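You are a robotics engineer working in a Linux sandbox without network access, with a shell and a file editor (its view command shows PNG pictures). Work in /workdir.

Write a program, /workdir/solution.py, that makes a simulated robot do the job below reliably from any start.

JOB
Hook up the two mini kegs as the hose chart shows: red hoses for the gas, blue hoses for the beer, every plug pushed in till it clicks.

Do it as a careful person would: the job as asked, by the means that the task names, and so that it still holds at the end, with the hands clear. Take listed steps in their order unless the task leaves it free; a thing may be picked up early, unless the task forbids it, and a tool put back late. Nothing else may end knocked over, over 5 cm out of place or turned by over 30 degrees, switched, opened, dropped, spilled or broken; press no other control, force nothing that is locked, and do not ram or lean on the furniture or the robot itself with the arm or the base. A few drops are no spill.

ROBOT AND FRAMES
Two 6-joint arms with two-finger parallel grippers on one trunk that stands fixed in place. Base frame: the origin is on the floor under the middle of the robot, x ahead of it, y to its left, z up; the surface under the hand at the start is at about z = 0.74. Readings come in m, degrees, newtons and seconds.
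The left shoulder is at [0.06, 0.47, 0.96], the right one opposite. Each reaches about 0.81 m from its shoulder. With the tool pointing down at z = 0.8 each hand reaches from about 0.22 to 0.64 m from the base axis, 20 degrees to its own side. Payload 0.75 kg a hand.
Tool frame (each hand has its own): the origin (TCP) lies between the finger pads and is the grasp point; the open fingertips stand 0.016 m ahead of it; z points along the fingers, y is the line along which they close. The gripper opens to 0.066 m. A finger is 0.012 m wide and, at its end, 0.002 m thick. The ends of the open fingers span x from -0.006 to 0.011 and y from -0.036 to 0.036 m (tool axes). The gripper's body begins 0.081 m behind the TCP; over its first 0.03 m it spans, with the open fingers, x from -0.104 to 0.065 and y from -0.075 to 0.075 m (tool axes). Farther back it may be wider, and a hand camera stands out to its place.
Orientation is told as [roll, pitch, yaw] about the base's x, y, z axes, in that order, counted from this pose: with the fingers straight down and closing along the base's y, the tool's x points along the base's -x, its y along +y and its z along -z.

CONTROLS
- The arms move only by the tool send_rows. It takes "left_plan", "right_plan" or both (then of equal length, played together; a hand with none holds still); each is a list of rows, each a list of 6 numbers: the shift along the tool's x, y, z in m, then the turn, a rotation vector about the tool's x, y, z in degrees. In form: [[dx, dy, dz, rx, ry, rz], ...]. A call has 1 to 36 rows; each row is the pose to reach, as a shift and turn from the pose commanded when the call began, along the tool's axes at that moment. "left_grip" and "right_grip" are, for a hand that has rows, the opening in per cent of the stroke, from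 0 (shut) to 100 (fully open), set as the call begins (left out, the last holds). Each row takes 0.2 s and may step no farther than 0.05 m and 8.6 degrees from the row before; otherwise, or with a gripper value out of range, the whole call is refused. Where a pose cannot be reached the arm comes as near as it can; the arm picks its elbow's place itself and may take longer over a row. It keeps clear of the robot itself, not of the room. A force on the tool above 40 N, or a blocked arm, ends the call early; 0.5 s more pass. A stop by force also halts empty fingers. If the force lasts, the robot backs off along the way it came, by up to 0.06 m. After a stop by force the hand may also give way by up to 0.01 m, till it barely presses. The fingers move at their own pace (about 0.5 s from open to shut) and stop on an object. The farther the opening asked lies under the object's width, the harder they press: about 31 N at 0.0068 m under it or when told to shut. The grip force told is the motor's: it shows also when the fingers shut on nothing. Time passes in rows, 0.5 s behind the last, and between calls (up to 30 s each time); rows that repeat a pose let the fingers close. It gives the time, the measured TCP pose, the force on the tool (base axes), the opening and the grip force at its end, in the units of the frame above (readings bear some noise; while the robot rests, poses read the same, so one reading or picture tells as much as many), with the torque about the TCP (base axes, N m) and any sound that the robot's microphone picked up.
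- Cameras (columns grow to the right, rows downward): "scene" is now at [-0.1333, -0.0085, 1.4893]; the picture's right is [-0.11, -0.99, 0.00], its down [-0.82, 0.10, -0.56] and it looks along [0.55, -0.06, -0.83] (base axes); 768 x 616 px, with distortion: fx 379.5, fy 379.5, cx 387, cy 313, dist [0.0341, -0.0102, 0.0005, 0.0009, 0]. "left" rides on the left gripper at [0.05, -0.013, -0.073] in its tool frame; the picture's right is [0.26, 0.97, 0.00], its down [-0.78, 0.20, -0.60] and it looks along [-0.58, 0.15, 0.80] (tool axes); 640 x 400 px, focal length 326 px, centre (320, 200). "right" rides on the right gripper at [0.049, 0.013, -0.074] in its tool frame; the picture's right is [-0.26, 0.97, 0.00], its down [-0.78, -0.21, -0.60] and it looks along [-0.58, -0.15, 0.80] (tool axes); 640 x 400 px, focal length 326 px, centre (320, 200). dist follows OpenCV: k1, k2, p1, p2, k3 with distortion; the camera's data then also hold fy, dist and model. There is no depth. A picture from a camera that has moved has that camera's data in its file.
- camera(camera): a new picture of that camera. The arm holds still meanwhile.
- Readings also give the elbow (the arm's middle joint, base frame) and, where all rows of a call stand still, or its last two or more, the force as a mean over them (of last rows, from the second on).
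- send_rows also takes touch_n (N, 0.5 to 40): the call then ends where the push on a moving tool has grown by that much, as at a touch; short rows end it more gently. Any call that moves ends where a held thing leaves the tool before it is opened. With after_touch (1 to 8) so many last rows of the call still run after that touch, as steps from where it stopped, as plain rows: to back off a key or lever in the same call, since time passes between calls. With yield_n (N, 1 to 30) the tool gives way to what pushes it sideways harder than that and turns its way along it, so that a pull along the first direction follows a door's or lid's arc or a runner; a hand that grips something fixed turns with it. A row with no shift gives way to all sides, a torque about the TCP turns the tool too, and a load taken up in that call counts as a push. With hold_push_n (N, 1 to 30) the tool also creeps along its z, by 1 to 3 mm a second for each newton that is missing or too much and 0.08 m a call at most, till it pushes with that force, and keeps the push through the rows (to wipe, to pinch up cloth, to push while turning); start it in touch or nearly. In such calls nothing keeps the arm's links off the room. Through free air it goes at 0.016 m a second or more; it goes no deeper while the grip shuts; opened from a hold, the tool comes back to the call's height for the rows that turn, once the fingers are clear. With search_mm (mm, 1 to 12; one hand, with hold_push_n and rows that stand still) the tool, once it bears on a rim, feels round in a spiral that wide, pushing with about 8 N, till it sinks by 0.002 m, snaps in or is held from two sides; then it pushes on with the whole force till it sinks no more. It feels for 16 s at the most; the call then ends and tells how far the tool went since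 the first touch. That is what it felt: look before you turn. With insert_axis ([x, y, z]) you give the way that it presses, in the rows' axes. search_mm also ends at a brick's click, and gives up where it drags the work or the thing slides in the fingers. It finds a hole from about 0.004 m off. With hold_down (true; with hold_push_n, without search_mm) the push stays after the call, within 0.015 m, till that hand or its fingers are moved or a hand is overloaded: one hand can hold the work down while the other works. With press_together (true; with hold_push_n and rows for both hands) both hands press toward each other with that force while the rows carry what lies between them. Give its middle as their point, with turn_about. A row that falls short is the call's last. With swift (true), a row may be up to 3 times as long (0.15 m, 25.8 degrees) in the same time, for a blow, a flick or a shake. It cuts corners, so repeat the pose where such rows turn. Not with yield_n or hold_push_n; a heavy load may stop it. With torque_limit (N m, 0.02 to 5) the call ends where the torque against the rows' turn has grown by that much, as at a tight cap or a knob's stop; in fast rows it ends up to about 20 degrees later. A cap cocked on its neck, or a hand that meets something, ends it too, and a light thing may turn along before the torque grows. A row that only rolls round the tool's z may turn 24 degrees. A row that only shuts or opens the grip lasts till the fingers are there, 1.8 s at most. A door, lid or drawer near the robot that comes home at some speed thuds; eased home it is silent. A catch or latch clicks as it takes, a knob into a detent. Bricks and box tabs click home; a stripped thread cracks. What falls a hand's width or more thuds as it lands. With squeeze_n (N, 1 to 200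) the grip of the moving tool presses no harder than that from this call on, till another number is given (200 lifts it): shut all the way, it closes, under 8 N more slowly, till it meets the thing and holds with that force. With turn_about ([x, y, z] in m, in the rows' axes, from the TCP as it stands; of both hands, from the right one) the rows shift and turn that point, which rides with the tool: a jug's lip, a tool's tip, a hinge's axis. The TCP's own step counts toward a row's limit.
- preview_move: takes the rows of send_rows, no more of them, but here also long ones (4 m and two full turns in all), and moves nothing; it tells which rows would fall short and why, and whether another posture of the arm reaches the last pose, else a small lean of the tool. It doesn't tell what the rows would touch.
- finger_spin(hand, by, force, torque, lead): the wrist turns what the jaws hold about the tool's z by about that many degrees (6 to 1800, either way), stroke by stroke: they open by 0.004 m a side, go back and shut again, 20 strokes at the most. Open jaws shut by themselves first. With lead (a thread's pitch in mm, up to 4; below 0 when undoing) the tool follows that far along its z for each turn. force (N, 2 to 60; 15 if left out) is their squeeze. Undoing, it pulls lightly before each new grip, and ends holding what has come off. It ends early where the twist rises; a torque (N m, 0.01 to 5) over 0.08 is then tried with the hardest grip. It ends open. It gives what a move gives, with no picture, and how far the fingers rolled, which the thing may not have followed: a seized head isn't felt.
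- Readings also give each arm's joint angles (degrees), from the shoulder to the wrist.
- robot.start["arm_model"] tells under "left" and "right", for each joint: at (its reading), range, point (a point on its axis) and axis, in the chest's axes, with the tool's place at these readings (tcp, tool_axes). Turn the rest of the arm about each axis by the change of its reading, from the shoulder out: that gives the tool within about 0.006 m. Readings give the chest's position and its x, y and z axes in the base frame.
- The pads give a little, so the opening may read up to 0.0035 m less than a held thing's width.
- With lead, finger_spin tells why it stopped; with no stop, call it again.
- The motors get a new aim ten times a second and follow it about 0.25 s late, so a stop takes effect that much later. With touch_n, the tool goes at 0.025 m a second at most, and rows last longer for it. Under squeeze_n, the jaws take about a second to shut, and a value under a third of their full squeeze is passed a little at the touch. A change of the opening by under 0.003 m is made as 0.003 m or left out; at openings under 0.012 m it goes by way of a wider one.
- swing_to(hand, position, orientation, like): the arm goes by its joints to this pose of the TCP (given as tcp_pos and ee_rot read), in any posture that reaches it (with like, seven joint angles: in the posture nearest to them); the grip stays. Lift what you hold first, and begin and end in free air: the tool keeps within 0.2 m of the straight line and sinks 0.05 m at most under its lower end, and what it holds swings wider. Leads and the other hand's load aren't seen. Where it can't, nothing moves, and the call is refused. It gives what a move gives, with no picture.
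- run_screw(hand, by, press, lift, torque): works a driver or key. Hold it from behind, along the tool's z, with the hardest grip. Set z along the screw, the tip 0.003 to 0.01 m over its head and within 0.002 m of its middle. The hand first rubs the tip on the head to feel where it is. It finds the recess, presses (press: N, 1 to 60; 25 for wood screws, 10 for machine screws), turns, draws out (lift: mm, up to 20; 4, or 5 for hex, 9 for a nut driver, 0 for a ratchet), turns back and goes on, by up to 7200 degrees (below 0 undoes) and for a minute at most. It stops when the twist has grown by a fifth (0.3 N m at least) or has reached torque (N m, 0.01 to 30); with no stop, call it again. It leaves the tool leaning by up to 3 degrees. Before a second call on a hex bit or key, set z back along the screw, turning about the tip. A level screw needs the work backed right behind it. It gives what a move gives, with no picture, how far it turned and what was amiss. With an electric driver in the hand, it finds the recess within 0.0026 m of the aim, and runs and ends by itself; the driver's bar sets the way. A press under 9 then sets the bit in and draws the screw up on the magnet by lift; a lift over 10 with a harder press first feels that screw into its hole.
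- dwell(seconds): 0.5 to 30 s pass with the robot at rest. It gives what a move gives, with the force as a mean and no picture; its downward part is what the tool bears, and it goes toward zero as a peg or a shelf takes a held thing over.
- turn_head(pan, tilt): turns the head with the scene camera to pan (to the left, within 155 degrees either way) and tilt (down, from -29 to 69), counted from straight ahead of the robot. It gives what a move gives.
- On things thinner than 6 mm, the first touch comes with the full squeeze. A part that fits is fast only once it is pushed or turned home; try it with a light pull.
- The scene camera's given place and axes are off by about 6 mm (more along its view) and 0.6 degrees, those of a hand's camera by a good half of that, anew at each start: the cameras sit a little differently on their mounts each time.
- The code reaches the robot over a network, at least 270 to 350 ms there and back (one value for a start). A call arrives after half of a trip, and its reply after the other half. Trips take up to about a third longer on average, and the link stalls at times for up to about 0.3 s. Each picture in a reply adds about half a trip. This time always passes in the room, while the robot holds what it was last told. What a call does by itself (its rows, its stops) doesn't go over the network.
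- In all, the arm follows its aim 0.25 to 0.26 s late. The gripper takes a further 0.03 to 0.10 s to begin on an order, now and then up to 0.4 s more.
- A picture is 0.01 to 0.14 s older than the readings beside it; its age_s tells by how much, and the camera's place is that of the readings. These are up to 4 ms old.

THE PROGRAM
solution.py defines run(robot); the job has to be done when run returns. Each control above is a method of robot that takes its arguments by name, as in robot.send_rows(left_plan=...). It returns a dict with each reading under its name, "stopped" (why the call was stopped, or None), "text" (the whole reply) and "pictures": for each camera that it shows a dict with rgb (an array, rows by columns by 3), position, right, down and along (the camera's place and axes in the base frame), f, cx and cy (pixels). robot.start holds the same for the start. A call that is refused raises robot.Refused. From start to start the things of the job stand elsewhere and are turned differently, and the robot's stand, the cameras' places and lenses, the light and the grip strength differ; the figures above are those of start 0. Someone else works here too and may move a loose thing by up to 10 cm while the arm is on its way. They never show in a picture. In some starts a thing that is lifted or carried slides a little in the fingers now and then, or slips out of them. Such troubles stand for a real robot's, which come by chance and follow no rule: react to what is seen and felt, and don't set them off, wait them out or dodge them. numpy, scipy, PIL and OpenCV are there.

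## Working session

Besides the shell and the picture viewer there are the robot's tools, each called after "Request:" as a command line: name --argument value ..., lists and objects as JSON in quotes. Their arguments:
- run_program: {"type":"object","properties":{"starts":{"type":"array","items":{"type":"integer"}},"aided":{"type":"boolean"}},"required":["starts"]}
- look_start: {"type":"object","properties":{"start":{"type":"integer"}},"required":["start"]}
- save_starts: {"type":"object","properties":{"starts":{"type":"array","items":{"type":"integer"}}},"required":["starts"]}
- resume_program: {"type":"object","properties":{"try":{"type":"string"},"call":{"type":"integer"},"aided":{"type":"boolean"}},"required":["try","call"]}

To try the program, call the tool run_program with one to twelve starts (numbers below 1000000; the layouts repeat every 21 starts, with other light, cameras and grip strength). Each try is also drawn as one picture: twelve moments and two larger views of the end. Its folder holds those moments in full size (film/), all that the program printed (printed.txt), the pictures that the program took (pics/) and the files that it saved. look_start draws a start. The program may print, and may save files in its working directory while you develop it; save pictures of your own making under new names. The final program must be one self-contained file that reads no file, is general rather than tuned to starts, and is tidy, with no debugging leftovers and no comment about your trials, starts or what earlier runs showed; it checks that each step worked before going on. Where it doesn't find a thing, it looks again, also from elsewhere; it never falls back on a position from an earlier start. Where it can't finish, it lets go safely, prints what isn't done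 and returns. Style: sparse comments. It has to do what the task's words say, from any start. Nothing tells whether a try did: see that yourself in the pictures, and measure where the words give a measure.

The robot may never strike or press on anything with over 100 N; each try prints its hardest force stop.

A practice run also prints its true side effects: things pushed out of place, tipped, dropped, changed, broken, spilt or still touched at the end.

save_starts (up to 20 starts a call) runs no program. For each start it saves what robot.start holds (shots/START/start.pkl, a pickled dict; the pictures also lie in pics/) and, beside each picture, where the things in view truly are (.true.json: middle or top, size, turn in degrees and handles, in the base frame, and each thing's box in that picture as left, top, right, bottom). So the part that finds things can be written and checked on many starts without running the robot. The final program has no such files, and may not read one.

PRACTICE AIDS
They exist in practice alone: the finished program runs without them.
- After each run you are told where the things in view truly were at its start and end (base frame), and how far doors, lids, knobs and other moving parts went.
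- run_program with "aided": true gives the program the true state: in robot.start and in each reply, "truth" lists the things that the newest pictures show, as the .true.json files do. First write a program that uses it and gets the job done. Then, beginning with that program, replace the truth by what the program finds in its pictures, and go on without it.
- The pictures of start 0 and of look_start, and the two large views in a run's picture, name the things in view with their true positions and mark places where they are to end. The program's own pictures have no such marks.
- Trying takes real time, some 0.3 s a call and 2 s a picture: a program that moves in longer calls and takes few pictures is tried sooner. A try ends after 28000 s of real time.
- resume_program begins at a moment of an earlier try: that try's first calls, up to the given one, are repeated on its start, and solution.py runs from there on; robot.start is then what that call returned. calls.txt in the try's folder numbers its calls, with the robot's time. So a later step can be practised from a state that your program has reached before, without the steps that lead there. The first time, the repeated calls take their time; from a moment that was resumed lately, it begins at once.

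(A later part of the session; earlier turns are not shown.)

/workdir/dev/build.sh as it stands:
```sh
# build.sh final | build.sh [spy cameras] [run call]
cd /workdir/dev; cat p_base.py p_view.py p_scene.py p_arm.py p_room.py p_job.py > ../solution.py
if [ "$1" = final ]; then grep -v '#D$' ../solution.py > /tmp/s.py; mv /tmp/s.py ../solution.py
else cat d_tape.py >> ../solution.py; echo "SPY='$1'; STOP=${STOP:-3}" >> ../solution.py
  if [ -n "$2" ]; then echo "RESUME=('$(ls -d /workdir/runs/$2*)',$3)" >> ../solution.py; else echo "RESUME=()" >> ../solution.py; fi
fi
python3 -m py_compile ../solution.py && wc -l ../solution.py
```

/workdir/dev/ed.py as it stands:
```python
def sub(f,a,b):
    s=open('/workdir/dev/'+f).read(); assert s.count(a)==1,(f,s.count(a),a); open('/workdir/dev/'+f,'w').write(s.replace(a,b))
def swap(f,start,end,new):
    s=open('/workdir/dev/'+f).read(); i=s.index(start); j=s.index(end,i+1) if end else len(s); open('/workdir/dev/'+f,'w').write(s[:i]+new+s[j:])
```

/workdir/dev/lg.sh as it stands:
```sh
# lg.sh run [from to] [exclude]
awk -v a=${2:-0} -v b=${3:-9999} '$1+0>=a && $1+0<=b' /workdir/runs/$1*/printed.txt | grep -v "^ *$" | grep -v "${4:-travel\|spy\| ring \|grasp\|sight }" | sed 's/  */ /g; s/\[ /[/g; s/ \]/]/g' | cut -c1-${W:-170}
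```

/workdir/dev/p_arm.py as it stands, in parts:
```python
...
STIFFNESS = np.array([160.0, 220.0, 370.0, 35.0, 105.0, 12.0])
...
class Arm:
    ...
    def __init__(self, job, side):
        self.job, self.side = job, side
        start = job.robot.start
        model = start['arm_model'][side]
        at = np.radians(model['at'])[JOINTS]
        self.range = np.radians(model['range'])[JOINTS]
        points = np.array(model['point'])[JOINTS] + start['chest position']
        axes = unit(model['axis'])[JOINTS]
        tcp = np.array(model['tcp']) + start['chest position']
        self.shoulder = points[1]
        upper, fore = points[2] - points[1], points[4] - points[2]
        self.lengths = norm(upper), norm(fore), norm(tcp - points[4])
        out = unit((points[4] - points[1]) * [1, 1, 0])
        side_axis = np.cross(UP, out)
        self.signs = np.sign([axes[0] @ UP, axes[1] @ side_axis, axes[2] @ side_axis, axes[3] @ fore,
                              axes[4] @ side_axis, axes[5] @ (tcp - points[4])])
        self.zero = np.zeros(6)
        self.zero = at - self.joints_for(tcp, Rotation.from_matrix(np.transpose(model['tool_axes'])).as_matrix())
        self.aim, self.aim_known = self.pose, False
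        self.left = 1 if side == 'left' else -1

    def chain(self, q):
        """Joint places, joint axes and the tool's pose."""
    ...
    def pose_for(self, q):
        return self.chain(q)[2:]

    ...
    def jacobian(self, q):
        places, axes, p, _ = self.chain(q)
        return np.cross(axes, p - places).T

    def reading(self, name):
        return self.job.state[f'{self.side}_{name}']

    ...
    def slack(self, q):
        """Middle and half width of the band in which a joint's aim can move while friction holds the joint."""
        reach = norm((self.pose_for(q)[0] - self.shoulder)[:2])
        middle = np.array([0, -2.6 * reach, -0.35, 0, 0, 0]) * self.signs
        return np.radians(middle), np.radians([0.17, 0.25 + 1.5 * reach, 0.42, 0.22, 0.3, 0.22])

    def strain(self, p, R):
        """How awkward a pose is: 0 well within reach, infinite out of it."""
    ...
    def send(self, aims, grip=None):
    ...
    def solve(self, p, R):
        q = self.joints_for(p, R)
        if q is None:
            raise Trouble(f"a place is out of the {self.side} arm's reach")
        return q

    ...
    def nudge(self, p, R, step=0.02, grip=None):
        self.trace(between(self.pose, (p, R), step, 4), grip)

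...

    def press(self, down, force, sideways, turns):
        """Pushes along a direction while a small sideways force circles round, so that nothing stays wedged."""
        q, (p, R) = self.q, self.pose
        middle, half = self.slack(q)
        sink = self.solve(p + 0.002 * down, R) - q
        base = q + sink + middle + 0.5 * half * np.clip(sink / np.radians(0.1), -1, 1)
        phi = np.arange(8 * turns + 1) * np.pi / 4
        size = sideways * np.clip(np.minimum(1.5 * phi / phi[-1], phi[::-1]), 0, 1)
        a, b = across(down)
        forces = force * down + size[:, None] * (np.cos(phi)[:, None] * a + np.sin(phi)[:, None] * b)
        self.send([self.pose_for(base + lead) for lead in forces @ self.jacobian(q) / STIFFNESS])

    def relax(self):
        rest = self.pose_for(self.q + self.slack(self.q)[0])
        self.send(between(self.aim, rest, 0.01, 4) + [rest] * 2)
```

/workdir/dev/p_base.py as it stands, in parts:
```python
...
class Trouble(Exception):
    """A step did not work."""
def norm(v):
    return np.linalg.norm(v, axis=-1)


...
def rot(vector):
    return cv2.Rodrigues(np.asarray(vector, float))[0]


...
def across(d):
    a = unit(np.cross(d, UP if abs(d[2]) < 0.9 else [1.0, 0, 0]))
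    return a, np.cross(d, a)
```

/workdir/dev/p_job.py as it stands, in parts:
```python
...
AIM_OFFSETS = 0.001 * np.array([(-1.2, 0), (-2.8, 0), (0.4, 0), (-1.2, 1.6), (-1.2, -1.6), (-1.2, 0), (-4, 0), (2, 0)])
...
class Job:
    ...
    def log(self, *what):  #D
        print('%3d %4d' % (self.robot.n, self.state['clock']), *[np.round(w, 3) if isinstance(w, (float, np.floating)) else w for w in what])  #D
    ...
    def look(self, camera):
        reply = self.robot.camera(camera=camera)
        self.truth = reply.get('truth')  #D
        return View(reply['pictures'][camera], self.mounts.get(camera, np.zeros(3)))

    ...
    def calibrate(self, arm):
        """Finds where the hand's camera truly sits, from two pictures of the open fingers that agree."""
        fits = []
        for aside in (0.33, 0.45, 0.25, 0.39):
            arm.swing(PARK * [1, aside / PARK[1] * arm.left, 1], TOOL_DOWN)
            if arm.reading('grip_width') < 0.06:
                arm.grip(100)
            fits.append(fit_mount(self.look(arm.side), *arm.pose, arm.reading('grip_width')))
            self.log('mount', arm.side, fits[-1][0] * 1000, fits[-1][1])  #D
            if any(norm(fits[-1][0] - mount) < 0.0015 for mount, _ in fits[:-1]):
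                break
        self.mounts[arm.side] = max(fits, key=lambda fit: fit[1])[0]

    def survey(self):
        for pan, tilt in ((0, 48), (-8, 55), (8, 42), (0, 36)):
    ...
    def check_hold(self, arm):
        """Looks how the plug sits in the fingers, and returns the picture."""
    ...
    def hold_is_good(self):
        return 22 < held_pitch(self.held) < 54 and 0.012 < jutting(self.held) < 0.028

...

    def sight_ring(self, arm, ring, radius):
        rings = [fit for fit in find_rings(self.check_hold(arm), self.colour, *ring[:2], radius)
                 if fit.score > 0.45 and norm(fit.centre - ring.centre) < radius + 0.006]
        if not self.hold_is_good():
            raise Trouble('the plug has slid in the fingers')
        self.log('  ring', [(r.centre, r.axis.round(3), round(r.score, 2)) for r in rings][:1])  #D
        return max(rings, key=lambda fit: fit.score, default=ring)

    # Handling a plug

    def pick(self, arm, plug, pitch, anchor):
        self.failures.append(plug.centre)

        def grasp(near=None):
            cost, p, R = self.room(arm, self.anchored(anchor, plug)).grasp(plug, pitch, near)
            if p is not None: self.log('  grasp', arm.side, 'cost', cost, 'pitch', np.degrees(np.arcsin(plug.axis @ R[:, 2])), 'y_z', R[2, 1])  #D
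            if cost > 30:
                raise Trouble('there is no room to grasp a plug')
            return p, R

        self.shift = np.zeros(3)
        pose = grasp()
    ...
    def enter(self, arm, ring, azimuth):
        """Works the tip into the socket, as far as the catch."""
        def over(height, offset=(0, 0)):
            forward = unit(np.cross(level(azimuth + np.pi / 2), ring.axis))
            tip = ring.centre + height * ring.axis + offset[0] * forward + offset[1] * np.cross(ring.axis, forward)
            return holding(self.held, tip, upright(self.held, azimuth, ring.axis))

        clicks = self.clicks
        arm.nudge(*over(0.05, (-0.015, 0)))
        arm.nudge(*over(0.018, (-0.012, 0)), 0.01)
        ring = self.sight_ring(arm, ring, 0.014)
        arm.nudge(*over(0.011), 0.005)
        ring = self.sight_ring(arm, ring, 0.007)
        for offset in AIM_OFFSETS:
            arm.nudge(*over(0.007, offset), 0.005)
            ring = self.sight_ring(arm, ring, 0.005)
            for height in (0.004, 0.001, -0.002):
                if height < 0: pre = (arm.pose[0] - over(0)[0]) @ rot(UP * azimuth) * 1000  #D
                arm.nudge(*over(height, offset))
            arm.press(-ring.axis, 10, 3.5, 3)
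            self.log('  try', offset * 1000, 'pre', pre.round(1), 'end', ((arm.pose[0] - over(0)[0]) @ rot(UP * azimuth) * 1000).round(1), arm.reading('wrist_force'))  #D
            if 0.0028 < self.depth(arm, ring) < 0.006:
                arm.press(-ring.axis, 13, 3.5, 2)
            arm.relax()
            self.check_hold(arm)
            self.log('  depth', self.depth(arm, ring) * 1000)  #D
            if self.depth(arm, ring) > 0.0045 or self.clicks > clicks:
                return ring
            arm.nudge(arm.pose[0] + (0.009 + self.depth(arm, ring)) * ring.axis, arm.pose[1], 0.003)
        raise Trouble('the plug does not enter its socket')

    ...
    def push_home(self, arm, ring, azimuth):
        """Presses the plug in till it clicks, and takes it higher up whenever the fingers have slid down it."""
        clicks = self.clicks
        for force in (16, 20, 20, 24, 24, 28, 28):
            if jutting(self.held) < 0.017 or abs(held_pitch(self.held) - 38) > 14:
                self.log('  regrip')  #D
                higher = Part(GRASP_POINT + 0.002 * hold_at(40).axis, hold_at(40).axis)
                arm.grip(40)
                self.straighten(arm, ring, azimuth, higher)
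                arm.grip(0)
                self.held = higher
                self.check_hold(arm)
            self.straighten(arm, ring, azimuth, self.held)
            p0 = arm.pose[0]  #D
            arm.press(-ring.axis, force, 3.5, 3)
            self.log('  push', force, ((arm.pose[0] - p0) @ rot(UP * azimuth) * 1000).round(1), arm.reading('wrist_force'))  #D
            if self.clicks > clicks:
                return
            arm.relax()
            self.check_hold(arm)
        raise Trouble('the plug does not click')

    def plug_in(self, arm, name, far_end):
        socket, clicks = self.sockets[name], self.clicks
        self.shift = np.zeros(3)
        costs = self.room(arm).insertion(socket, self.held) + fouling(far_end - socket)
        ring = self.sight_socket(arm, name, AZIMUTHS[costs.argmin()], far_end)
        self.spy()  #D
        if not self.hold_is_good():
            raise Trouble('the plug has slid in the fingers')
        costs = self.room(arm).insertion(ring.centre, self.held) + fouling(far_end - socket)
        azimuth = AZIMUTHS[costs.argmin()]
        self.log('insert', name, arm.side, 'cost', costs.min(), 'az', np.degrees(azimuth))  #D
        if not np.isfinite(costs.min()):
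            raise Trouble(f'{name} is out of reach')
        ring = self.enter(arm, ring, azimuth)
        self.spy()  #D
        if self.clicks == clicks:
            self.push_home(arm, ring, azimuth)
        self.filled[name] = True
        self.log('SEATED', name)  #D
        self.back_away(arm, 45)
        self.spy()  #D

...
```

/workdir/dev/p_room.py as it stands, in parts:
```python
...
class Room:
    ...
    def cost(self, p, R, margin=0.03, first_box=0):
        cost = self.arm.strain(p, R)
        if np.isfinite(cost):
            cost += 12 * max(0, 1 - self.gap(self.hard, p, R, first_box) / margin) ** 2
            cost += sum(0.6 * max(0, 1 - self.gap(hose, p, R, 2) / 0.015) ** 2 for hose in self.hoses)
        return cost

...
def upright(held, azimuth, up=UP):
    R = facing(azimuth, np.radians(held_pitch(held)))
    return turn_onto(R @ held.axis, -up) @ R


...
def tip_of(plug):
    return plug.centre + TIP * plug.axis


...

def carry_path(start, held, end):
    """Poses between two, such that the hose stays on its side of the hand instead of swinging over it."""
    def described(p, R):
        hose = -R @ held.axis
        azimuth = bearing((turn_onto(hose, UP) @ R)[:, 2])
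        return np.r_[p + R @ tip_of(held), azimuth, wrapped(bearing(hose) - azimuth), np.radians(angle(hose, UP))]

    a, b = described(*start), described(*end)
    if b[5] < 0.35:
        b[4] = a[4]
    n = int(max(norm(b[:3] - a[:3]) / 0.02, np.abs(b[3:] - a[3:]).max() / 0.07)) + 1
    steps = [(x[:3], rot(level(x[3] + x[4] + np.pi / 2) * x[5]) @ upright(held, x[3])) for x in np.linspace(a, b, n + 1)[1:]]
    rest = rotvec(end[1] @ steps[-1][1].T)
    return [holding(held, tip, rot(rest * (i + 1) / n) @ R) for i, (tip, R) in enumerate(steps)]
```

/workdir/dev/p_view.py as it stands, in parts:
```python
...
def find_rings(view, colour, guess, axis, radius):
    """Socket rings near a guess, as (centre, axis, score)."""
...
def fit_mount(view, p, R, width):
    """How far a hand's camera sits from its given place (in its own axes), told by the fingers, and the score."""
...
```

View /workdir/v/m.png

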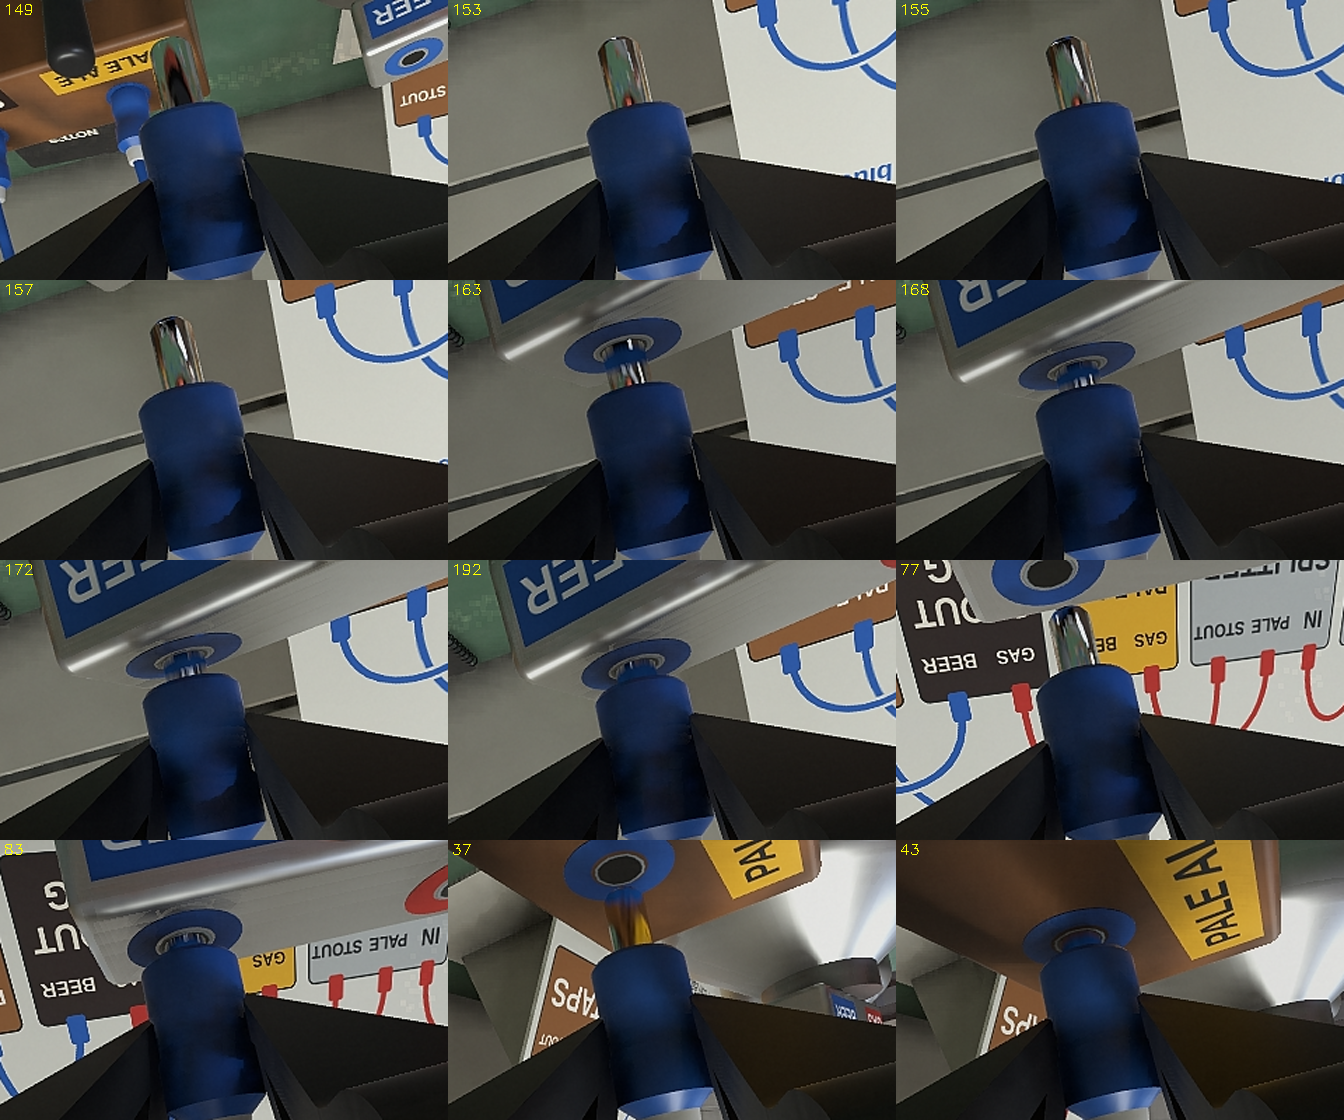

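```bash
cd /workdir/dev; python3 - <<'E'
from ed import *
swap('p_arm.py',"    def press(","    def relax",'''    def press(self, down, force, turns, sway=0):
        """Pushes along a direction while a small sideways force and a lean circle round, so that nothing wedges."""
        q, (p, R) = self.q, self.pose
        middle, half = self.slack(q)
        sink = self.solve(p + 0.002 * down, R) - q
        friction = middle + 0.5 * half * np.clip(sink / np.radians(0.1), -1, 1)
        phi = np.arange(8 * turns + 1)[:, None] * np.pi / 4
        a, b = across(down)
        ways = np.clip(np.minimum(1.5 * phi / phi[-1], phi[::-1]), 0, 1) * (np.cos(phi) * a + np.sin(phi) * b)
        aims = []
        for way in ways:
            lean = rot(np.cross(way, down) * np.radians(sway))
            goal = self.solve(p + 0.022 * down - lean @ (0.02 * down), lean @ R)
            aims.append(self.pose_for(goal + friction + (force * down + 3.5 * way) @ self.jacobian(q) / STIFFNESS))
        self.send(aims)

''')
sub('p_arm.py',"        self.left = 1 if side == 'left' else -1\n","        self.left = 1 if side == 'left' else -1\n        self.eye = (start['pictures'][side]['position'] - self.pose[0]) @ self.pose[1]\n")
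sub('p_job.py',"        self.mounts[arm.side] = max(fits, key=lambda fit: fit[1])[0]\n","        self.mounts[arm.side] = max(fits, key=lambda fit: fit[1])[0]\n        arm.eye = arm.eye + view.R @ self.mounts[arm.side] @ arm.pose[1]\n")
sub('p_job.py',"            fits.append(fit_mount(self.look(arm.side), *arm.pose, arm.reading('grip_width')))\n","            view = self.look(arm.side)\n            fits.append(fit_mount(view, *arm.pose, arm.reading('grip_width')))\n")
sub('p_room.py',"def carry_path(",'''def peeking(arm, held, ring, azimuth, height, beyond, aside=0.0):
    """A pose with the plug upright and this high over the ring, whose camera sees the ring just past the tip."""
    mark = tip_of(held) + beyond * held.axis + [0, aside, 0]
    ray, R = mark - arm.eye, upright(held, azimuth, ring.axis)
    return ring.centre - R @ (mark + ray * (height - beyond) / (ray @ held.axis)), R


def carry_path(''')
swap('p_job.py',"    def sight_ring(","    # Handling a plug",'''    def sight_ring(self, arm, ring, radius):
        rings = [fit for fit in find_rings(self.check_hold(arm), self.colour, *ring[:2], radius)
                 if fit.score > 0.45 and norm(fit.centre - ring.centre) < radius + 0.006]
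        if not self.hold_is_good():
            raise Trouble('the plug has slid in the fingers')
        self.log('  ring', [(r.centre, r.axis.round(3), round(r.score, 2)) for r in rings][:1])  #D
        return max(rings, key=lambda fit: fit.score, default=None)

    def approach(self, arm, ring, azimuth):
        """Brings the plug near the socket, where the ring's place and lean can be seen well."""
        room = self.room(arm)
        poses = [peeking(arm, self.held, ring, azimuth, 0.024, -0.005, side * 0.015 * arm.left) for side in (1, -1)]
        for pose in sorted(poses, key=lambda pose: round(room.cost(*pose))):
            if np.isfinite(arm.strain(*pose)):
                arm.nudge(*pose)
                seen = self.sight_ring(arm, ring, 0.018)
                if seen is not None and seen.score > 0.6:
                    return seen
        raise Trouble('a socket is not where it was')

''')
sub('p_job.py','''        arm.nudge(*over(0.05, (-0.015, 0)))
        arm.nudge(*over(0.018, (-0.012, 0)), 0.01)
        ring = self.sight_ring(arm, ring, 0.014)
        arm.nudge(*over(0.011), 0.005)
        ring = self.sight_ring(arm, ring, 0.007)
        for offset in AIM_OFFSETS:
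            arm.nudge(*over(0.007, offset), 0.005)
            ring = self.sight_ring(arm, ring, 0.005)
            for height in (0.004, 0.001, -0.002):
''','''        arm.nudge(*peeking(arm, self.held, ring, azimuth, 0.011, 0.005), 0.01)
        ring = self.sight_ring(arm, ring, 0.007) or ring
        for offset in AIM_OFFSETS:
            arm.nudge(*over(0.006, offset), 0.005)
            ring = self.sight_ring(arm, ring, 0.005) or ring
            for height in (0.004, 0.001, -0.002):
''')
sub('p_job.py',"arm.press(-ring.axis, 10, 3.5, 3)","arm.press(-ring.axis, 10, 3)")
sub('p_job.py',"arm.press(-ring.axis, 13, 3.5, 2)","arm.press(-ring.axis, 13, 2)")
sub('p_job.py',"arm.press(-ring.axis, force, 3.5, 3)","arm.press(-ring.axis, force, 3, sway)")
sub('p_job.py',"for force in (16, 20, 20, 24, 24, 28, 28):","for force, sway in ((16, 0), (18, 2.5), (20, 4), (24, 2), (24, 4), (28, 3)):")
sub('p_job.py',"        ring = self.enter(arm, ring, azimuth)\n","        ring = self.enter(arm, self.approach(arm, ring, azimuth), azimuth)\n")
E
sh build.sh scene
```

```text
1366 ../solution.py
```

Request:
run_program --starts '[0,1]' --aided true

```text
start 0: the program ran to its end; ended at 788 s after 410 calls; force stops 0; side effects: none; picture: runs/026_start0/film.png
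truly, at the start (base frame, m): red gas hose middle [0.421, 0.007, 0.744]; red plug middle [0.413, 0.248, 0.749], turned -180.0 degrees; red plug middle [0.429, -0.234, 0.749], turned -179.0 degrees; red gas hose middle [0.382, 0.153, 0.744]; red plug middle [0.406, 0.392, 0.749], turned 173.0 degrees; red plug middle [0.358, -0.087, 0.749], turned 173.0 degrees; red gas hose middle [0.282, 0.138, 0.744]; red plug middle [0.273, 0.379, 0.749], turned 176.0 degrees; red plug middle [0.289, -0.103, 0.749], turned 175.0 degrees; blue beer hose middle [0.303, -0.106, 0.744]; blue plug middle [0.329, 0.134, 0.749], turned 168.0 degrees; blue plug middle [0.277, -0.345, 0.749], turned 171.0 degrees; blue beer hose middle [0.347, -0.2, 0.744]; blue plug middle [0.346, 0.041, 0.749], turned -180.0 degrees; blue plug middle [0.349, -0.441, 0.749], turned -180.0 degrees; pale ale tap handle middle [0.528, -0.355, 0.895], turned to 0.0 degrees (shut 0.0, open 35.0)
truly, at the end (base frame, m): red gas hose middle [0.601, 0.277, 0.974]; red plug middle [0.57, 0.207, 0.832], turned -2.0 degrees; red plug middle [0.569, 0.282, 0.91], turned 138.0 degrees; red gas hose middle [0.573, -0.025, 0.987]; red plug middle [0.57, 0.103, 0.832], turned 0.0 degrees; red plug middle [0.559, -0.177, 0.933], turned 140.0 degrees; red gas hose middle [0.585, 0.106, 1.0]; red plug middle [0.57, 0.155, 0.832], turned 8.0 degrees; red plug middle [0.576, 0.003, 0.933], turned -167.0 degrees; blue beer hose middle [0.59, -0.334, 1.037]; blue plug middle [0.574, -0.231, 0.933], turned 94.0 degrees; blue plug middle [0.598, -0.435, 0.9], turned -112.0 degrees; blue beer hose middle [0.594, -0.203, 1.018]; blue plug middle [0.584, -0.052, 0.933], turned 102.0 degrees; blue plug middle [0.598, -0.355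, 0.9], turned -108.0 degrees; stout tap handle middle [0.528, -0.435, 0.895], turned to 0.0 degrees (shut 0.0, open 35.0)
truly, parts that move: pale ale tap handle turns from 0 (shut) to 35 (open) degrees: 0 at the start, 0 to 0 on the way, 0 at the end; stout tap handle turns from 0 (shut) to 35 (open) degrees: 0 at the start, 0 to 0 on the way, 0 at the end

start 1: the program ran to its end; ended at 533 s after 281 calls; force stops 0; side effects: none; picture: runs/026_start1/film.png
truly, at the start (base frame, m): red gas hose middle [0.42, 0.116, 0.745]; red plug middle [0.443, 0.356, 0.749], turned 167.0 degrees; red plug middle [0.392, -0.123, 0.749], turned -99.0 degrees; red gas hose middle [0.383, 0.006, 0.744]; red plug middle [0.339, 0.243, 0.749], turned -174.0 degrees; red plug middle [0.417, -0.233, 0.749], turned -178.0 degrees; red gas hose middle [0.272, -0.065, 0.746]; red plug middle [0.245, 0.172, 0.749], turned -169.0 degrees; red plug middle [0.23, -0.294, 0.749], turned -117.0 degrees; blue beer hose middle [0.333, -0.185, 0.744]; blue plug middle [0.316, 0.055, 0.749], turned -177.0 degrees; blue plug middle [0.317, -0.425, 0.749], turned 163.0 degrees; blue beer hose middle [0.285, -0.238, 0.745]; blue plug middle [0.296, 0.002, 0.749], turned -96.0 degrees; blue plug middle [0.28, -0.479, 0.749], turned 173.0 degrees; pale ale tap handle middle [0.478, -0.355, 0.895], turned to 0.0 degrees (shut 0.0, open 35.0)
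truly, at the end (base frame, m): red gas hose middle [0.42, 0.117, 0.745]; red plug middle [0.443, 0.356, 0.749], turned 172.0 degrees; red plug middle [0.395, -0.123, 0.749], turned -73.0 degrees; red gas hose middle [0.383, 0.006, 0.744]; red plug middle [0.339, 0.243, 0.749], turned -174.0 degrees; red plug middle [0.417, -0.233, 0.749], turned -177.0 degrees; red gas hose middle [0.26, -0.102, 0.744]; red plug middle [0.255, 0.139, 0.749], turned -179.0 degrees; red plug middle [0.233, -0.34, 0.749], turned 164.0 degrees; blue beer hose middle [0.414, -0.311, 0.894]; blue plug middle [0.282, -0.204, 0.752], turned 46.0 degrees; blue plug middle [0.548, -0.355, 0.9], turned -107.0 degrees; blue beer hose middle [0.22, -0.287, 0.744]; blue plug middle [0.298, -0.094, 0.749], turned -138.0 degrees; pale ale tap handle middle [0.478, -0.355, 0.895], turned to 0.0 degrees (shut 0.0, open 35.0); stout keg middle [0.527, -0.199, 0.831], turned -91.0 degrees
truly, parts that move: pale ale tap handle turns from 0 (shut) to 35 (open) degrees: 0 at the start, 0 to 0 on the way, 0 at the end; stout tap handle turns from 0 (shut) to 35 (open) degrees: 0 at the start, 0 to 3.1 on the way, 3.1 at the end
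```

```bash
cd /workdir; sh dev/lg.sh 026_start0 0 999 "travel\|spy\| ring\|grasp\|sight \|held\|heard\|plant\|depth" | cut -c1-130 | head -90; echo; sh dev/lg.sh 026_start1 0 999 "travel\|spy\| ring \|grasp\|sight \|^ *File\|^ *~\|^    "
```

```text
 2 1 mount left [2.27 5.33 -0.8] 0.827
 4 3 mount left [2.27 5.73 -0.52] 0.807
 6 6 mount right [0.93 3.07 9.6] 0.917
 8 8 mount right [0.93 2.8 9.34] 0.878
 10 10 survey [0.7 0.72 0.46 0.68 0.65] [0.561 0.278] [0.559 0.202] [0.559 0.15] [0.559 0.098] [0.5621 0.0006] [0.5719 -0.0546] [0
 11 10 FIRST tap PALE right cost 3.026 [0.336 -0.438 0.75] [-0. -1. 0.] crowd 0.0 spot [0.3761 -0.1949 0.756]
 19 28 shut 16.4 [-0.3768 -1.5416 -0.249]
 29 48 insert tap PALE right cost 8.453 az 72.0
 39 67 try [-1.2 0.] pre [-1.1 0.5 1.] end [-0.5 0.6 -8.3] [4.4, 3.7, 7.4]
 42 69 lean [0. 1.3 -0.1] hole [-0.5 0.1 -8.1]
 44 78 push 16 [-0. -0.3 -6.6] [5.7, 2.2, 16.3]
 44 78 SEATED tap PALE
 50 90 free end [([0.264, -0.342], 1.4, 7.0), ([0.318, -0.19], 1.4, 1.7), ([0.358, -0.206], 0.8, 3.4), ([0.28, -0.174], 0.7, 6.5),
 50 90 SECOND pale keg BEER right cost 0.957 True [0.318 -0.19 0.75]
 61 109 shut 17.3 [-0.2717 -0.4571 0.1464]
 66 116 insert pale keg BEER right cost 0.089 az 16.0
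 76 137 try [-1.2 0.] pre [-1.3 -0.2 2.4] end [-2.2 -0.5 -8.8] [0.0, -2.0, 7.9]
 79 139 lean [-2.4 -1.5 -0.1] hole [-0.8 0.2 -8.1]
 81 147 push 16 [-0. -0.5 -3.7] [7.8, 5.9, 16.0]
 83 149 lean [-1.5 -2.1 -0.1] hole [-0.1 -0.3 -9.7]
 85 158 push 18 [0.1 -2. -6.6] [11.0, 11.7, 19.9]
 85 158 SEATED pale keg BEER
 91 170 FIRST tap STOUT right cost 2.881 [0.264 -0.342 0.75] [-0.1736 -0.9848 0.] crowd 0.0 spot [0.3761 -0.2749 0.756]
 99 185 shut 16.4 [-0.1908 0.1904 0.7505]
109 204 insert tap STOUT right cost 1.542 az 68.0
119 223 try [-1.2 0.] pre [-1.4 0.6 0.3] end [-0.1 0.5 -8.8] [5.0, 3.4, 7.4]
122 225 lean [0.3 0.6 -0.] hole [0.1 0.3 -8.4]
124 234 push 16 [-0.4 -0.1 -6.] [1.2, 4.6, 13.7]
124 234 SEATED tap STOUT
130 247 free end [([0.304, -0.296], 1.4, 1.9)] [0.3761 -0.2749 0.756]
130 247 SECOND stout keg BEER right cost 1.092 True [0.304 -0.296 0.75]
141 264 shut 16.7 [-0.2432 1.1083 -0.3987]
146 272 insert stout keg BEER right cost 0.732 az 8.0
156 293 try [-1.2 0.] pre [-0.4 -0.3 2.5] end [-2.4 -0.4 -7.1] [5.0, 1.5, 7.2]
159 294 lean [-3.6 -0.8 -0.1] hole [-0.7 0.3 -7.2]
161 303 push 16 [-0.6 -0.3 -4.7] [5.6, 3.6, 14.2]
163 305 lean [-0. -1. 0.] hole [-0.3 0.4 -9.4]
165 313 push 18 [-0.1 -2.5 -5.4] [2.8, 1.2, 15.9]
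165 313 SEATED stout keg BEER
171 325 FIRST pale keg GAS right cost 1.804 [0.276 -0.1 0.75] [-0. -1. 0.] crowd 0.0 spot [0.4429 0.1914 0.756]
179 341 shut 16.4 [-0.39 0.6385 1.3661]
186 353 insert pale keg GAS right cost 0.822 az 16.0
196 373 try [-1.2 0.] pre [-1.9 0.2 -0.3] end [-2.1 -0.3 -8.5] [6.0, 8.0, 9.0]
199 375 lean [-0.9 -1.1 -0.] hole [-1.7 0.2 -8.4]
201 384 push 16 [0.6 -0.8 -4.2] [7.3, 7.0, 14.3]
203 386 lean [0. -1.2 0.] hole [-2.2 -0. -11.7]
205 395 push 18 [-0. -0.5 -4.2] [8.5, 6.8, 17.1]
205 395 SEATED pale keg GAS
211 408 free end [([0.402, 0.24], 1.4, 5.9), ([0.416, -0.232], 1.3, 7.7), ([0.346, -0.086], 1.3, 7.6), ([0.396, 0.386], 1.3, 7.5),
211 408 SECOND splitter PALE left cost 1.158 True [0.398 0.168 0.75]
222 425 shut 17.5 [-2.8363 -0.7671 -0.0464]
227 432 insert splitter PALE left cost 0.129 az -4.0
237 451 try [-1.2 0.] pre [-0.8 -1. 1.8] end [-1.6 0.6 -7.3] [-2.4, 0.7, 10.3]
240 453 lean [-1.2 1.7 -0.] hole [-0.8 -0.6 -7.4]
242 461 push 16 [0.3 0.7 -4.6] [1.3, -0.7, 13.8]
244 463 lean [-0.7 0.4 -0.] hole [-0.7 -0. -12.6]
246 472 push 18 [0.4 0.7 -3.3] [1.9, -1.5, 18.2]
246 472 SEATED splitter PALE
252 484 FIRST splitter STOUT left cost 2.324 [0.396 0.386 0.75] [0. 1. 0.] crowd 0.0 spot [0.4 -0.1564 0.756]
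260 498 shut 16.6 [-0.711 0.3371 0.321]
265 507 insert splitter STOUT left cost 0.698 az 4.0
275 527 try [-1.2 0.] pre [-2. -0.1 -0.1] end [-0.6 0.8 -8.1] [1.9, 1.1, 8.5]
278 529 lean [0.4 1.1 0.] hole [-0.9 0. -8.4]
280 537 push 16 [0.6 1. -5.8] [8.5, -7.9, 15.8]
280 537 SEATED splitter STOUT
286 550 free end [([0.402, 0.24], 1.4, 7.0), ([0.416, -0.232], 1.3, 5.4), ([0.348, -0.146], 1.2, 2.0)] [0.4 -0.1564 0.756]
286 550 SECOND stout keg GAS right cost 1.203 True [0.348 -0.146 0.75]
297 567 shut 17.3 [-0.4067 0.2405 1.1917]
304 577 insert stout keg GAS right cost 0.106 az 8.0
314 598 try [-1.2 0.] pre [-1. -0.8 2.4] end [-2.8 0.1 -9.] [3.1, 1.4, 8.0]
317 599 lean [-4.2 -0.6 -0.2] hole [-0.9 0.3 -7.9]
319 608 push 16 [-0.3 -0.4 -2.4] [1.8, -1.1, 13.9]
321 610 lean [-2.5 -0.9 -0.1] hole [0.4 -0.3 -8.]
323 618 push 18 [-0.9 0.6 -7.3] [6.9, 5.1, 15.2]
323 618 SEATED stout keg GAS
329 630 FIRST splitter IN left cost 1.667 [0.402 0.24 0.75] [0. 1. 0.] crowd 0.0 spot [0.3583 -0.0209 0.756]
337 644 shut 16.6 [-1.9884 -2.032 2.37]
347 662 insert splitter IN left cost 1.602 az 0.0
357 682 try [-1.2 0.] pre [-1.1 -0.3 1.7] end [-0.9 0.2 -7.5] [3.5, -2.2, 6.7]
360 683 lean [-1.3 1. -0.1] hole [-0.5 -0.2 -8.1]
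362 692 push 16 [-0.1 0.5 -6.] [1.5, -2.5, 13.5]
362 692 SEATED splitter IN
368 704 free end [([0.324, 0.018], 1.2, 1.9)] [0.3583 -0.0209 0.756]
368 704 SECOND regulator OUT left cost 1.383 True [0.324 0.018 0.75]
380 725 shut 17.3 [-0.881 -1.2436 0.555]
385 733 insert regulator OUT left cost 0.082 az 4.0
395 754 try [-1.2 0.] pre [-1.7 0. 1.] end [-3.2 -0.2 -7.3] [2.8, -1.0, 8.3]
398 756 lean [-4.5 0.3 -0.3] hole [-0.7 -0.3 -6.7]
400 764 push 16 [-0.1 0.5 -2.4] [3.5, 0.0, 13.8]
402 766 lean [-1.2 0.6 -0.1] hole [-1. 0.3 -10.6]

 2 1 mount left [1.87 1.47 8.8] 0.734
 4 3 mount left [2.13 1.73 9.08] 0.718
 6 5 mount right [0.13 -5.47 -3.2] 0.887
 8 8 mount right [0.4 -5.33 -2.94] 0.851
 10 10 survey [0.53 0.64 0.74 0.73 0.74] [0.511 0.291] [0.509 0.217] [0.509 0.165] [0.509 0.113] [0.4918 0.01] [0.5062 -0.044] [0.517 -0.163] [0.517 -0.219] [0.535 -0.342
 11 10 FIRST tap PALE right cost 3.339 [0.272 -0.466 0.75] [-0. -1. 0.] crowd 0.0 spot [0.3301 -0.1819 0.756]
 19 27 shut 16.6 [-1.9618 -1.2666 -0.0486]
 21 30 held [2.5 0.9 8.8] pitch 33.5 side 1.6 0.858 0.017 [([0.282, -0.478, 0.809], 90)]
 21 30 plant 0.0 [0.3301 -0.1819 0.756]
 28 46 held [3.1 0.7 8.5] pitch 32.8 side 0.8 0.872 0.016 [([0.483, -0.429, 0.986], 4)]
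 28 46 rings [([-0.006, -0.01, -0.018], 0.96, 0.67)]
 29 46 insert tap PALE right cost 7.239 az 72.0
 31 49 held [3.1 1.3 8.7] pitch 32.8 side 0.6 0.871 0.016 [([0.521, -0.477, 0.938], 2)]
 33 54 held [3.4 1.3 8.8] pitch 32.4 side 0.8 0.793 0.016 [([0.533, -0.368, 0.915], 3)]
 35 56 held [3.3 1.2 8.7] pitch 33.3 side 0.5 0.835 0.016 [([0.543, -0.355, 0.914], 4)]
 39 67 try [-1.2 0.] pre [-2.3 -3.9 9.3] end [-2.2 -3.5 9.4] [1.6, 1.0, 15.5]
 41 69 held [3.5 1. 8.7] pitch 33.1 side 0.4 0.835 0.016 [([0.544, -0.355, 0.914], 3)]
 41 69 depth -9.309
 44 72 held [3.3 1.3 8.7] pitch 33.0 side 0.3 0.838 0.016 [([0.542, -0.355, 0.914], 3)]
 48 83 try [-2.8 0.] pre [-2.9 -1.5 9.4] end [-2.6 -1.7 9.4] [0.8, 0.1, 15.3]
 50 84 held [3.1 1.2 8.6] pitch 32.8 side 0.2 0.84 0.016 [([0.542, -0.355, 0.914], 3)]
 50 84 depth -9.413
 53 88 held [3.2 1.2 8.7] pitch 32.8 side 0.2 0.842 0.016 [([0.544, -0.353, 0.914], 3)]
 57 99 try [0.4 0.] pre [0.1 -3.6 9.6] end [0.1 -3.3 9.6] [0.8, 0.1, 15.1]
 59 100 held [3.2 1.4 8.4] pitch 32.7 side 0.3 0.832 0.016 [([0.545, -0.353, 0.914], 3)]
 59 100 depth -9.6
 62 104 held [3.1 1.5 8.6] pitch 32.9 side 0.2 0.831 0.016 [([0.544, -0.353, 0.914], 3)]
 66 115 try [-1.2 1.6] pre [-0.2 -2.1 9.3] end [-0.2 -2. 9.4] [0.6, 1.7, 14.2]
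 68 117 held [2.9 1.1 8.5] pitch 32.9 side 0.1 0.822 0.016 [([0.543, -0.353, 0.914], 3)]
 68 117 depth -9.59
 71 120 held [3.1 1.5 8.6] pitch 32.9 side 0.1 0.804 0.016 [([0.543, -0.353, 0.914], 3)]
 75 131 try [-1.2 -1.6] pre [-0.4 -2.6 9.5] end [-0.3 -2.7 9.4] [-0.4, 1.2, 15.9]
 77 132 held [3.2 1.4 8.2] pitch 32.6 side 0.1 0.828 0.016 [([0.544, -0.353, 0.914], 3)]
 77 132 depth -9.491
 80 136 held [3.3 1.5 8.4] pitch 32.8 side 0.1 0.835 0.016 [([0.544, -0.353, 0.914], 3)]
 84 146 try [-1.2 0.] pre [-0.7 -2.4 9.5] end [-0.8 -2. 9.6] [7.2, -0.7, 16.3]
 86 148 held [3.1 1. 8.7] pitch 32.5 side -0.0 0.826 0.016 [([0.544, -0.353, 0.914], 3)]
 86 148 depth -9.531
 89 152 held [2.8 1.1 8.5] pitch 32.9 side 0.0 0.799 0.016 [([0.542, -0.355, 0.914], 3)]
 93 163 try [-4. 0.] pre [-3.2 -1.3 9.5] end [-3.1 -1. 9.6] [0.2, 2.1, 14.7]
 95 164 held [2.9 1. 8.5] pitch 32.5 side 0.1 0.811 0.016 [([0.542, -0.355, 0.914], 3)]
 95 164 depth -9.385
 98 168 held [3. 1.4 8.5] pitch 32.7 side 0.0 0.839 0.016 [([0.544, -0.352, 0.914], 3)]
102 179 try [2. 0.] pre [1.5 -2.7 9.6] end [1.7 -2.7 9.5] [5.8, 0.8, 15.9]
104 180 held [2.8 1.2 8.5] pitch 32.6 side 0.1 0.812 0.016 [([0.545, -0.351, 0.914], 3)]
104 180 depth -9.546
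Trying again: the plug does not enter its socket
105 182 TROUBLE the plug does not enter its socket
107 186 put down 0.0 [0.315 -0.466 0.749]
114 205 FIRST tap PALE right cost 5.007 [0.322 -0.412 0.75] [-0. -1. 0.] crowd 0.0 spot [0.3577 -0.2035 0.756]
122 222 shut 16.5 [-0.9299 -1.7215 -0.034]
124 224 held [1. 1.2 8.3] pitch 32.7 side -1.4 0.845 0.016 [([0.333, -0.423, 0.808], 91)]
124 224 plant 0.0 [0.3577 -0.2035 0.756]
131 241 held [1.8 1.6 8.4] pitch 32.3 side -1.4 0.789 0.016 [([0.484, -0.428, 0.988], 5)]
131 241 rings [([-0.007, -0.01, -0.018], 0.97, 0.67)]
132 241 insert tap PALE right cost 8.655 az 72.0
134 244 held [2.1 1.1 8.2] pitch 32.4 side -1.5 0.844 0.016 [([0.518, -0.489, 0.938], 1)]
136 249 held [1.8 1.2 8.4] pitch 32.5 side -1.2 0.74 0.016 [([0.532, -0.369, 0.915], 4)]
138 251 held [1.8 1.2 8.5] pitch 32.5 side -1.2 0.791 0.016 [([0.543, -0.356, 0.914], 3)]
142 262 try [-1.2 0.] pre [-1.8 -4. 10.] end [-1.6 -4. 10.] [0.4, 0.0, 15.9]
144 264 held [1.8 1.3 8.5] pitch 32.1 side -0.7 0.803 0.016 [([0.544, -0.355, 0.914], 3)]
144 264 depth -9.903
147 267 held [1.9 1.2 8.3] pitch 32.6 side -0.7 0.791 0.016 [([0.543, -0.356, 0.914], 4)]
151 278 try [-2.8 0.] pre [-2.8 -2.8 10.] end [-2.6 -2.4 10.2] [1.1, 1.5, 13.4]
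153 280 held [2. 1.3 8.6] pitch 32.3 side -0.5 0.8 0.016 [([0.543, -0.356, 0.914], 3)]
153 280 depth -9.835
156 283 held [1.8 1.3 8.3] pitch 32.4 side -0.4 0.778 0.016 [([0.543, -0.356, 0.914], 3)]
160 294 try [0.4 0.] pre [-1.7 -3.3 10.1] end [-1.3 -3.3 10.2] [1.1, -0.8, 14.4]
162 296 held [1.8 1.4 8.4] pitch 32.4 side -0.4 0.82 0.016 [([0.544, -0.355, 0.914], 3)]
162 296 depth -10.12
165 299 held [1.8 1.5 8.4] pitch 32.5 side -0.5 0.805 0.016 [([0.542, -0.355, 0.914], 4)]
169 310 try [-1.2 1.6] pre [-1.6 -1.2 10.] end [-1.4 -1. 10.1] [0.6, 0.6, 14.4]
171 312 held [1.6 1.2 8.2] pitch 32.4 side -0.4 0.811 0.016 [([0.542, -0.354, 0.914], 3)]
171 312 depth -10.252
174 315 held [2. 1.3 8.3] pitch 32.3 side -0.3 0.824 0.016 [([0.543, -0.354, 0.914], 3)]
178 326 try [-1.2 -1.6] pre [-0.3 -3.6 10.] end [-0.2 -3.5 10.] [0.0, 0.3, 14.6]
180 328 held [1.6 1.2 8.4] pitch 32.5 side -0.3 0.812 0.016 [([0.545, -0.354, 0.914], 3)]
180 328 depth -10.23
183 331 held [1.9 1.2 8.5] pitch 32.1 side -0.2 0.796 0.016 [([0.544, -0.354, 0.914], 4)]
187 342 try [-1.2 0.] pre [0.2 -2.9 9.9] end [0.3 -2.6 9.9] [0.1, 1.1, 15.2]
189 344 held [1.9 1.3 7.9] pitch 32.2 side -0.2 0.787 0.016 [([0.544, -0.353, 0.914], 3)]
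189 344 depth -10.132
192 347 held [2. 1. 8.1] pitch 32.4 side -0.2 0.799 0.016 [([0.543, -0.355, 0.914], 3)]
196 358 try [-4. 0.] pre [-1.7 -2.6 10.1] end [-1.6 -2.5 10.1] [1.4, 0.7, 13.8]
198 360 held [1.9 1.3 8.] pitch 32.1 side -0.3 0.792 0.016 [([0.543, -0.355, 0.914], 3)]
198 360 depth -10.136
201 363 held [1.5 1.1 8.5] pitch 32.3 side -0.3 0.815 0.016 [([0.544, -0.352, 0.914], 3)]
205 374 try [2. 0.] pre [2.3 -3.1 10.] end [3. -3.3 10.1] [0.3, -0.1, 14.5]
207 376 held [1.9 1.2 8.1] pitch 32.3 side -0.2 0.799 0.016 [([0.545, -0.351, 0.914], 3)]
207 376 depth -10.039
Trying again: the plug does not enter its socket
208 378 TROUBLE the plug does not enter its socket
210 382 put down 0.0 [0.315 -0.412 0.749]
217 401 FIRST tap PALE right cost 3.136 [0.3 -0.422 0.75] [0.342 -0.9397 0.] crowd 0.0 spot [0.3301 -0.1819 0.756]
225 418 shut 16.4 [-0.9339 -2.8593 -1.0047]
227 420 held [0.2 1.3 9.6] pitch 38.8 side -0.0 0.835 0.016 [([0.309, -0.434, 0.807], 85)]
227 420 plant 0.0 [0.3301 -0.1819 0.756]
234 438 held [1.1 1.4 9.2] pitch 38.8 side -0.9 0.84 0.016 [([0.488, -0.431, 0.986], 2)]
234 438 rings [([-0.006, -0.011, -0.018], 0.95, 0.65), ([-0.032, 0.129, 0.001], 0.56, -10.41)]
235 438 insert tap PALE right cost 2.786 az 76.0
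237 441 held [1.2 1.3 9.5] pitch 38.7 side -1.1 0.825 0.016 [([0.536, -0.447, 0.936], 2)]
239 445 held [1.3 1.2 9.5] pitch 39.2 side -0.7 0.799 0.016 [([0.538, -0.367, 0.918], 2)]
241 447 held [0.9 1.2 9.7] pitch 39.1 side -0.7 0.839 0.016 [([0.547, -0.355, 0.919], 1)]
245 458 try [-1.2 0.] pre [-1.4 -1.1 1.9] end [-1.6 -0.7 -0.2] [0.5, 1.6, 14.3]
247 459 held [1.2 1.3 9.6] pitch 38.8 side -0.6 0.796 0.016 [([0.549, -0.358, 0.914], 1)]
247 459 depth 0.61
250 463 held [1.2 1.5 9.6] pitch 38.9 side -0.5 0.829 0.016 [([0.548, -0.359, 0.921], 1)]
254 474 try [-2.8 0.] pre [-2.3 0.6 0.1] end [-2.3 0.6 0.2] [1.7, 1.6, 15.0]
256 476 held [1.3 1.4 9.8] pitch 38.5 side -0.5 0.802 0.016 [([0.547, -0.357, 0.914], 1)]
256 476 depth 0.254
259 480 held [0.9 1.4 9.7] pitch 38.8 side -0.6 0.82 0.016 [([0.547, -0.354, 0.919], 2)]
263 491 try [0.4 0.] pre [0.2 0.6 -0.6] end [0.2 0.9 -8.3] [8.5, 2.7, 9.3]
265 492 held [0.8 1.2 9.7] pitch 38.7 side -0.5 0.685 0.016 [([0.548, -0.355, 0.905], 1)]
265 492 depth 8.549
266 492 lean [0.9 0.8 -0.1] hole [-0.2 0.4 -8.6]
268 501 heard snap
268 501 push 16 [0.5 0.2 -5.] [11.7, 3.8, 18.7]
268 501 SEATED tap PALE
274 514 free end [([0.29, -0.484], 1.3, 9.5), ([0.286, -0.088], 1.2, 7.2), ([0.278, -0.202], 1.2, 1.6), ([0.518, -0.394], 0.6, 8.2), ([0.54, -0.404], 0.6, 8.3)] [0.3301 -
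274 514 SECOND pale keg BEER right cost 1.081 True [0.278 -0.202 0.75]
Trying again: a plug is not where it was
280 531 TROUBLE a plug is not where it was
Traceback (most recent call last):
<run_path>.Trouble: a plug is not where it was
During handling of the above exception, another exception occurred:
Traceback (most recent call last):
RuntimeError
```

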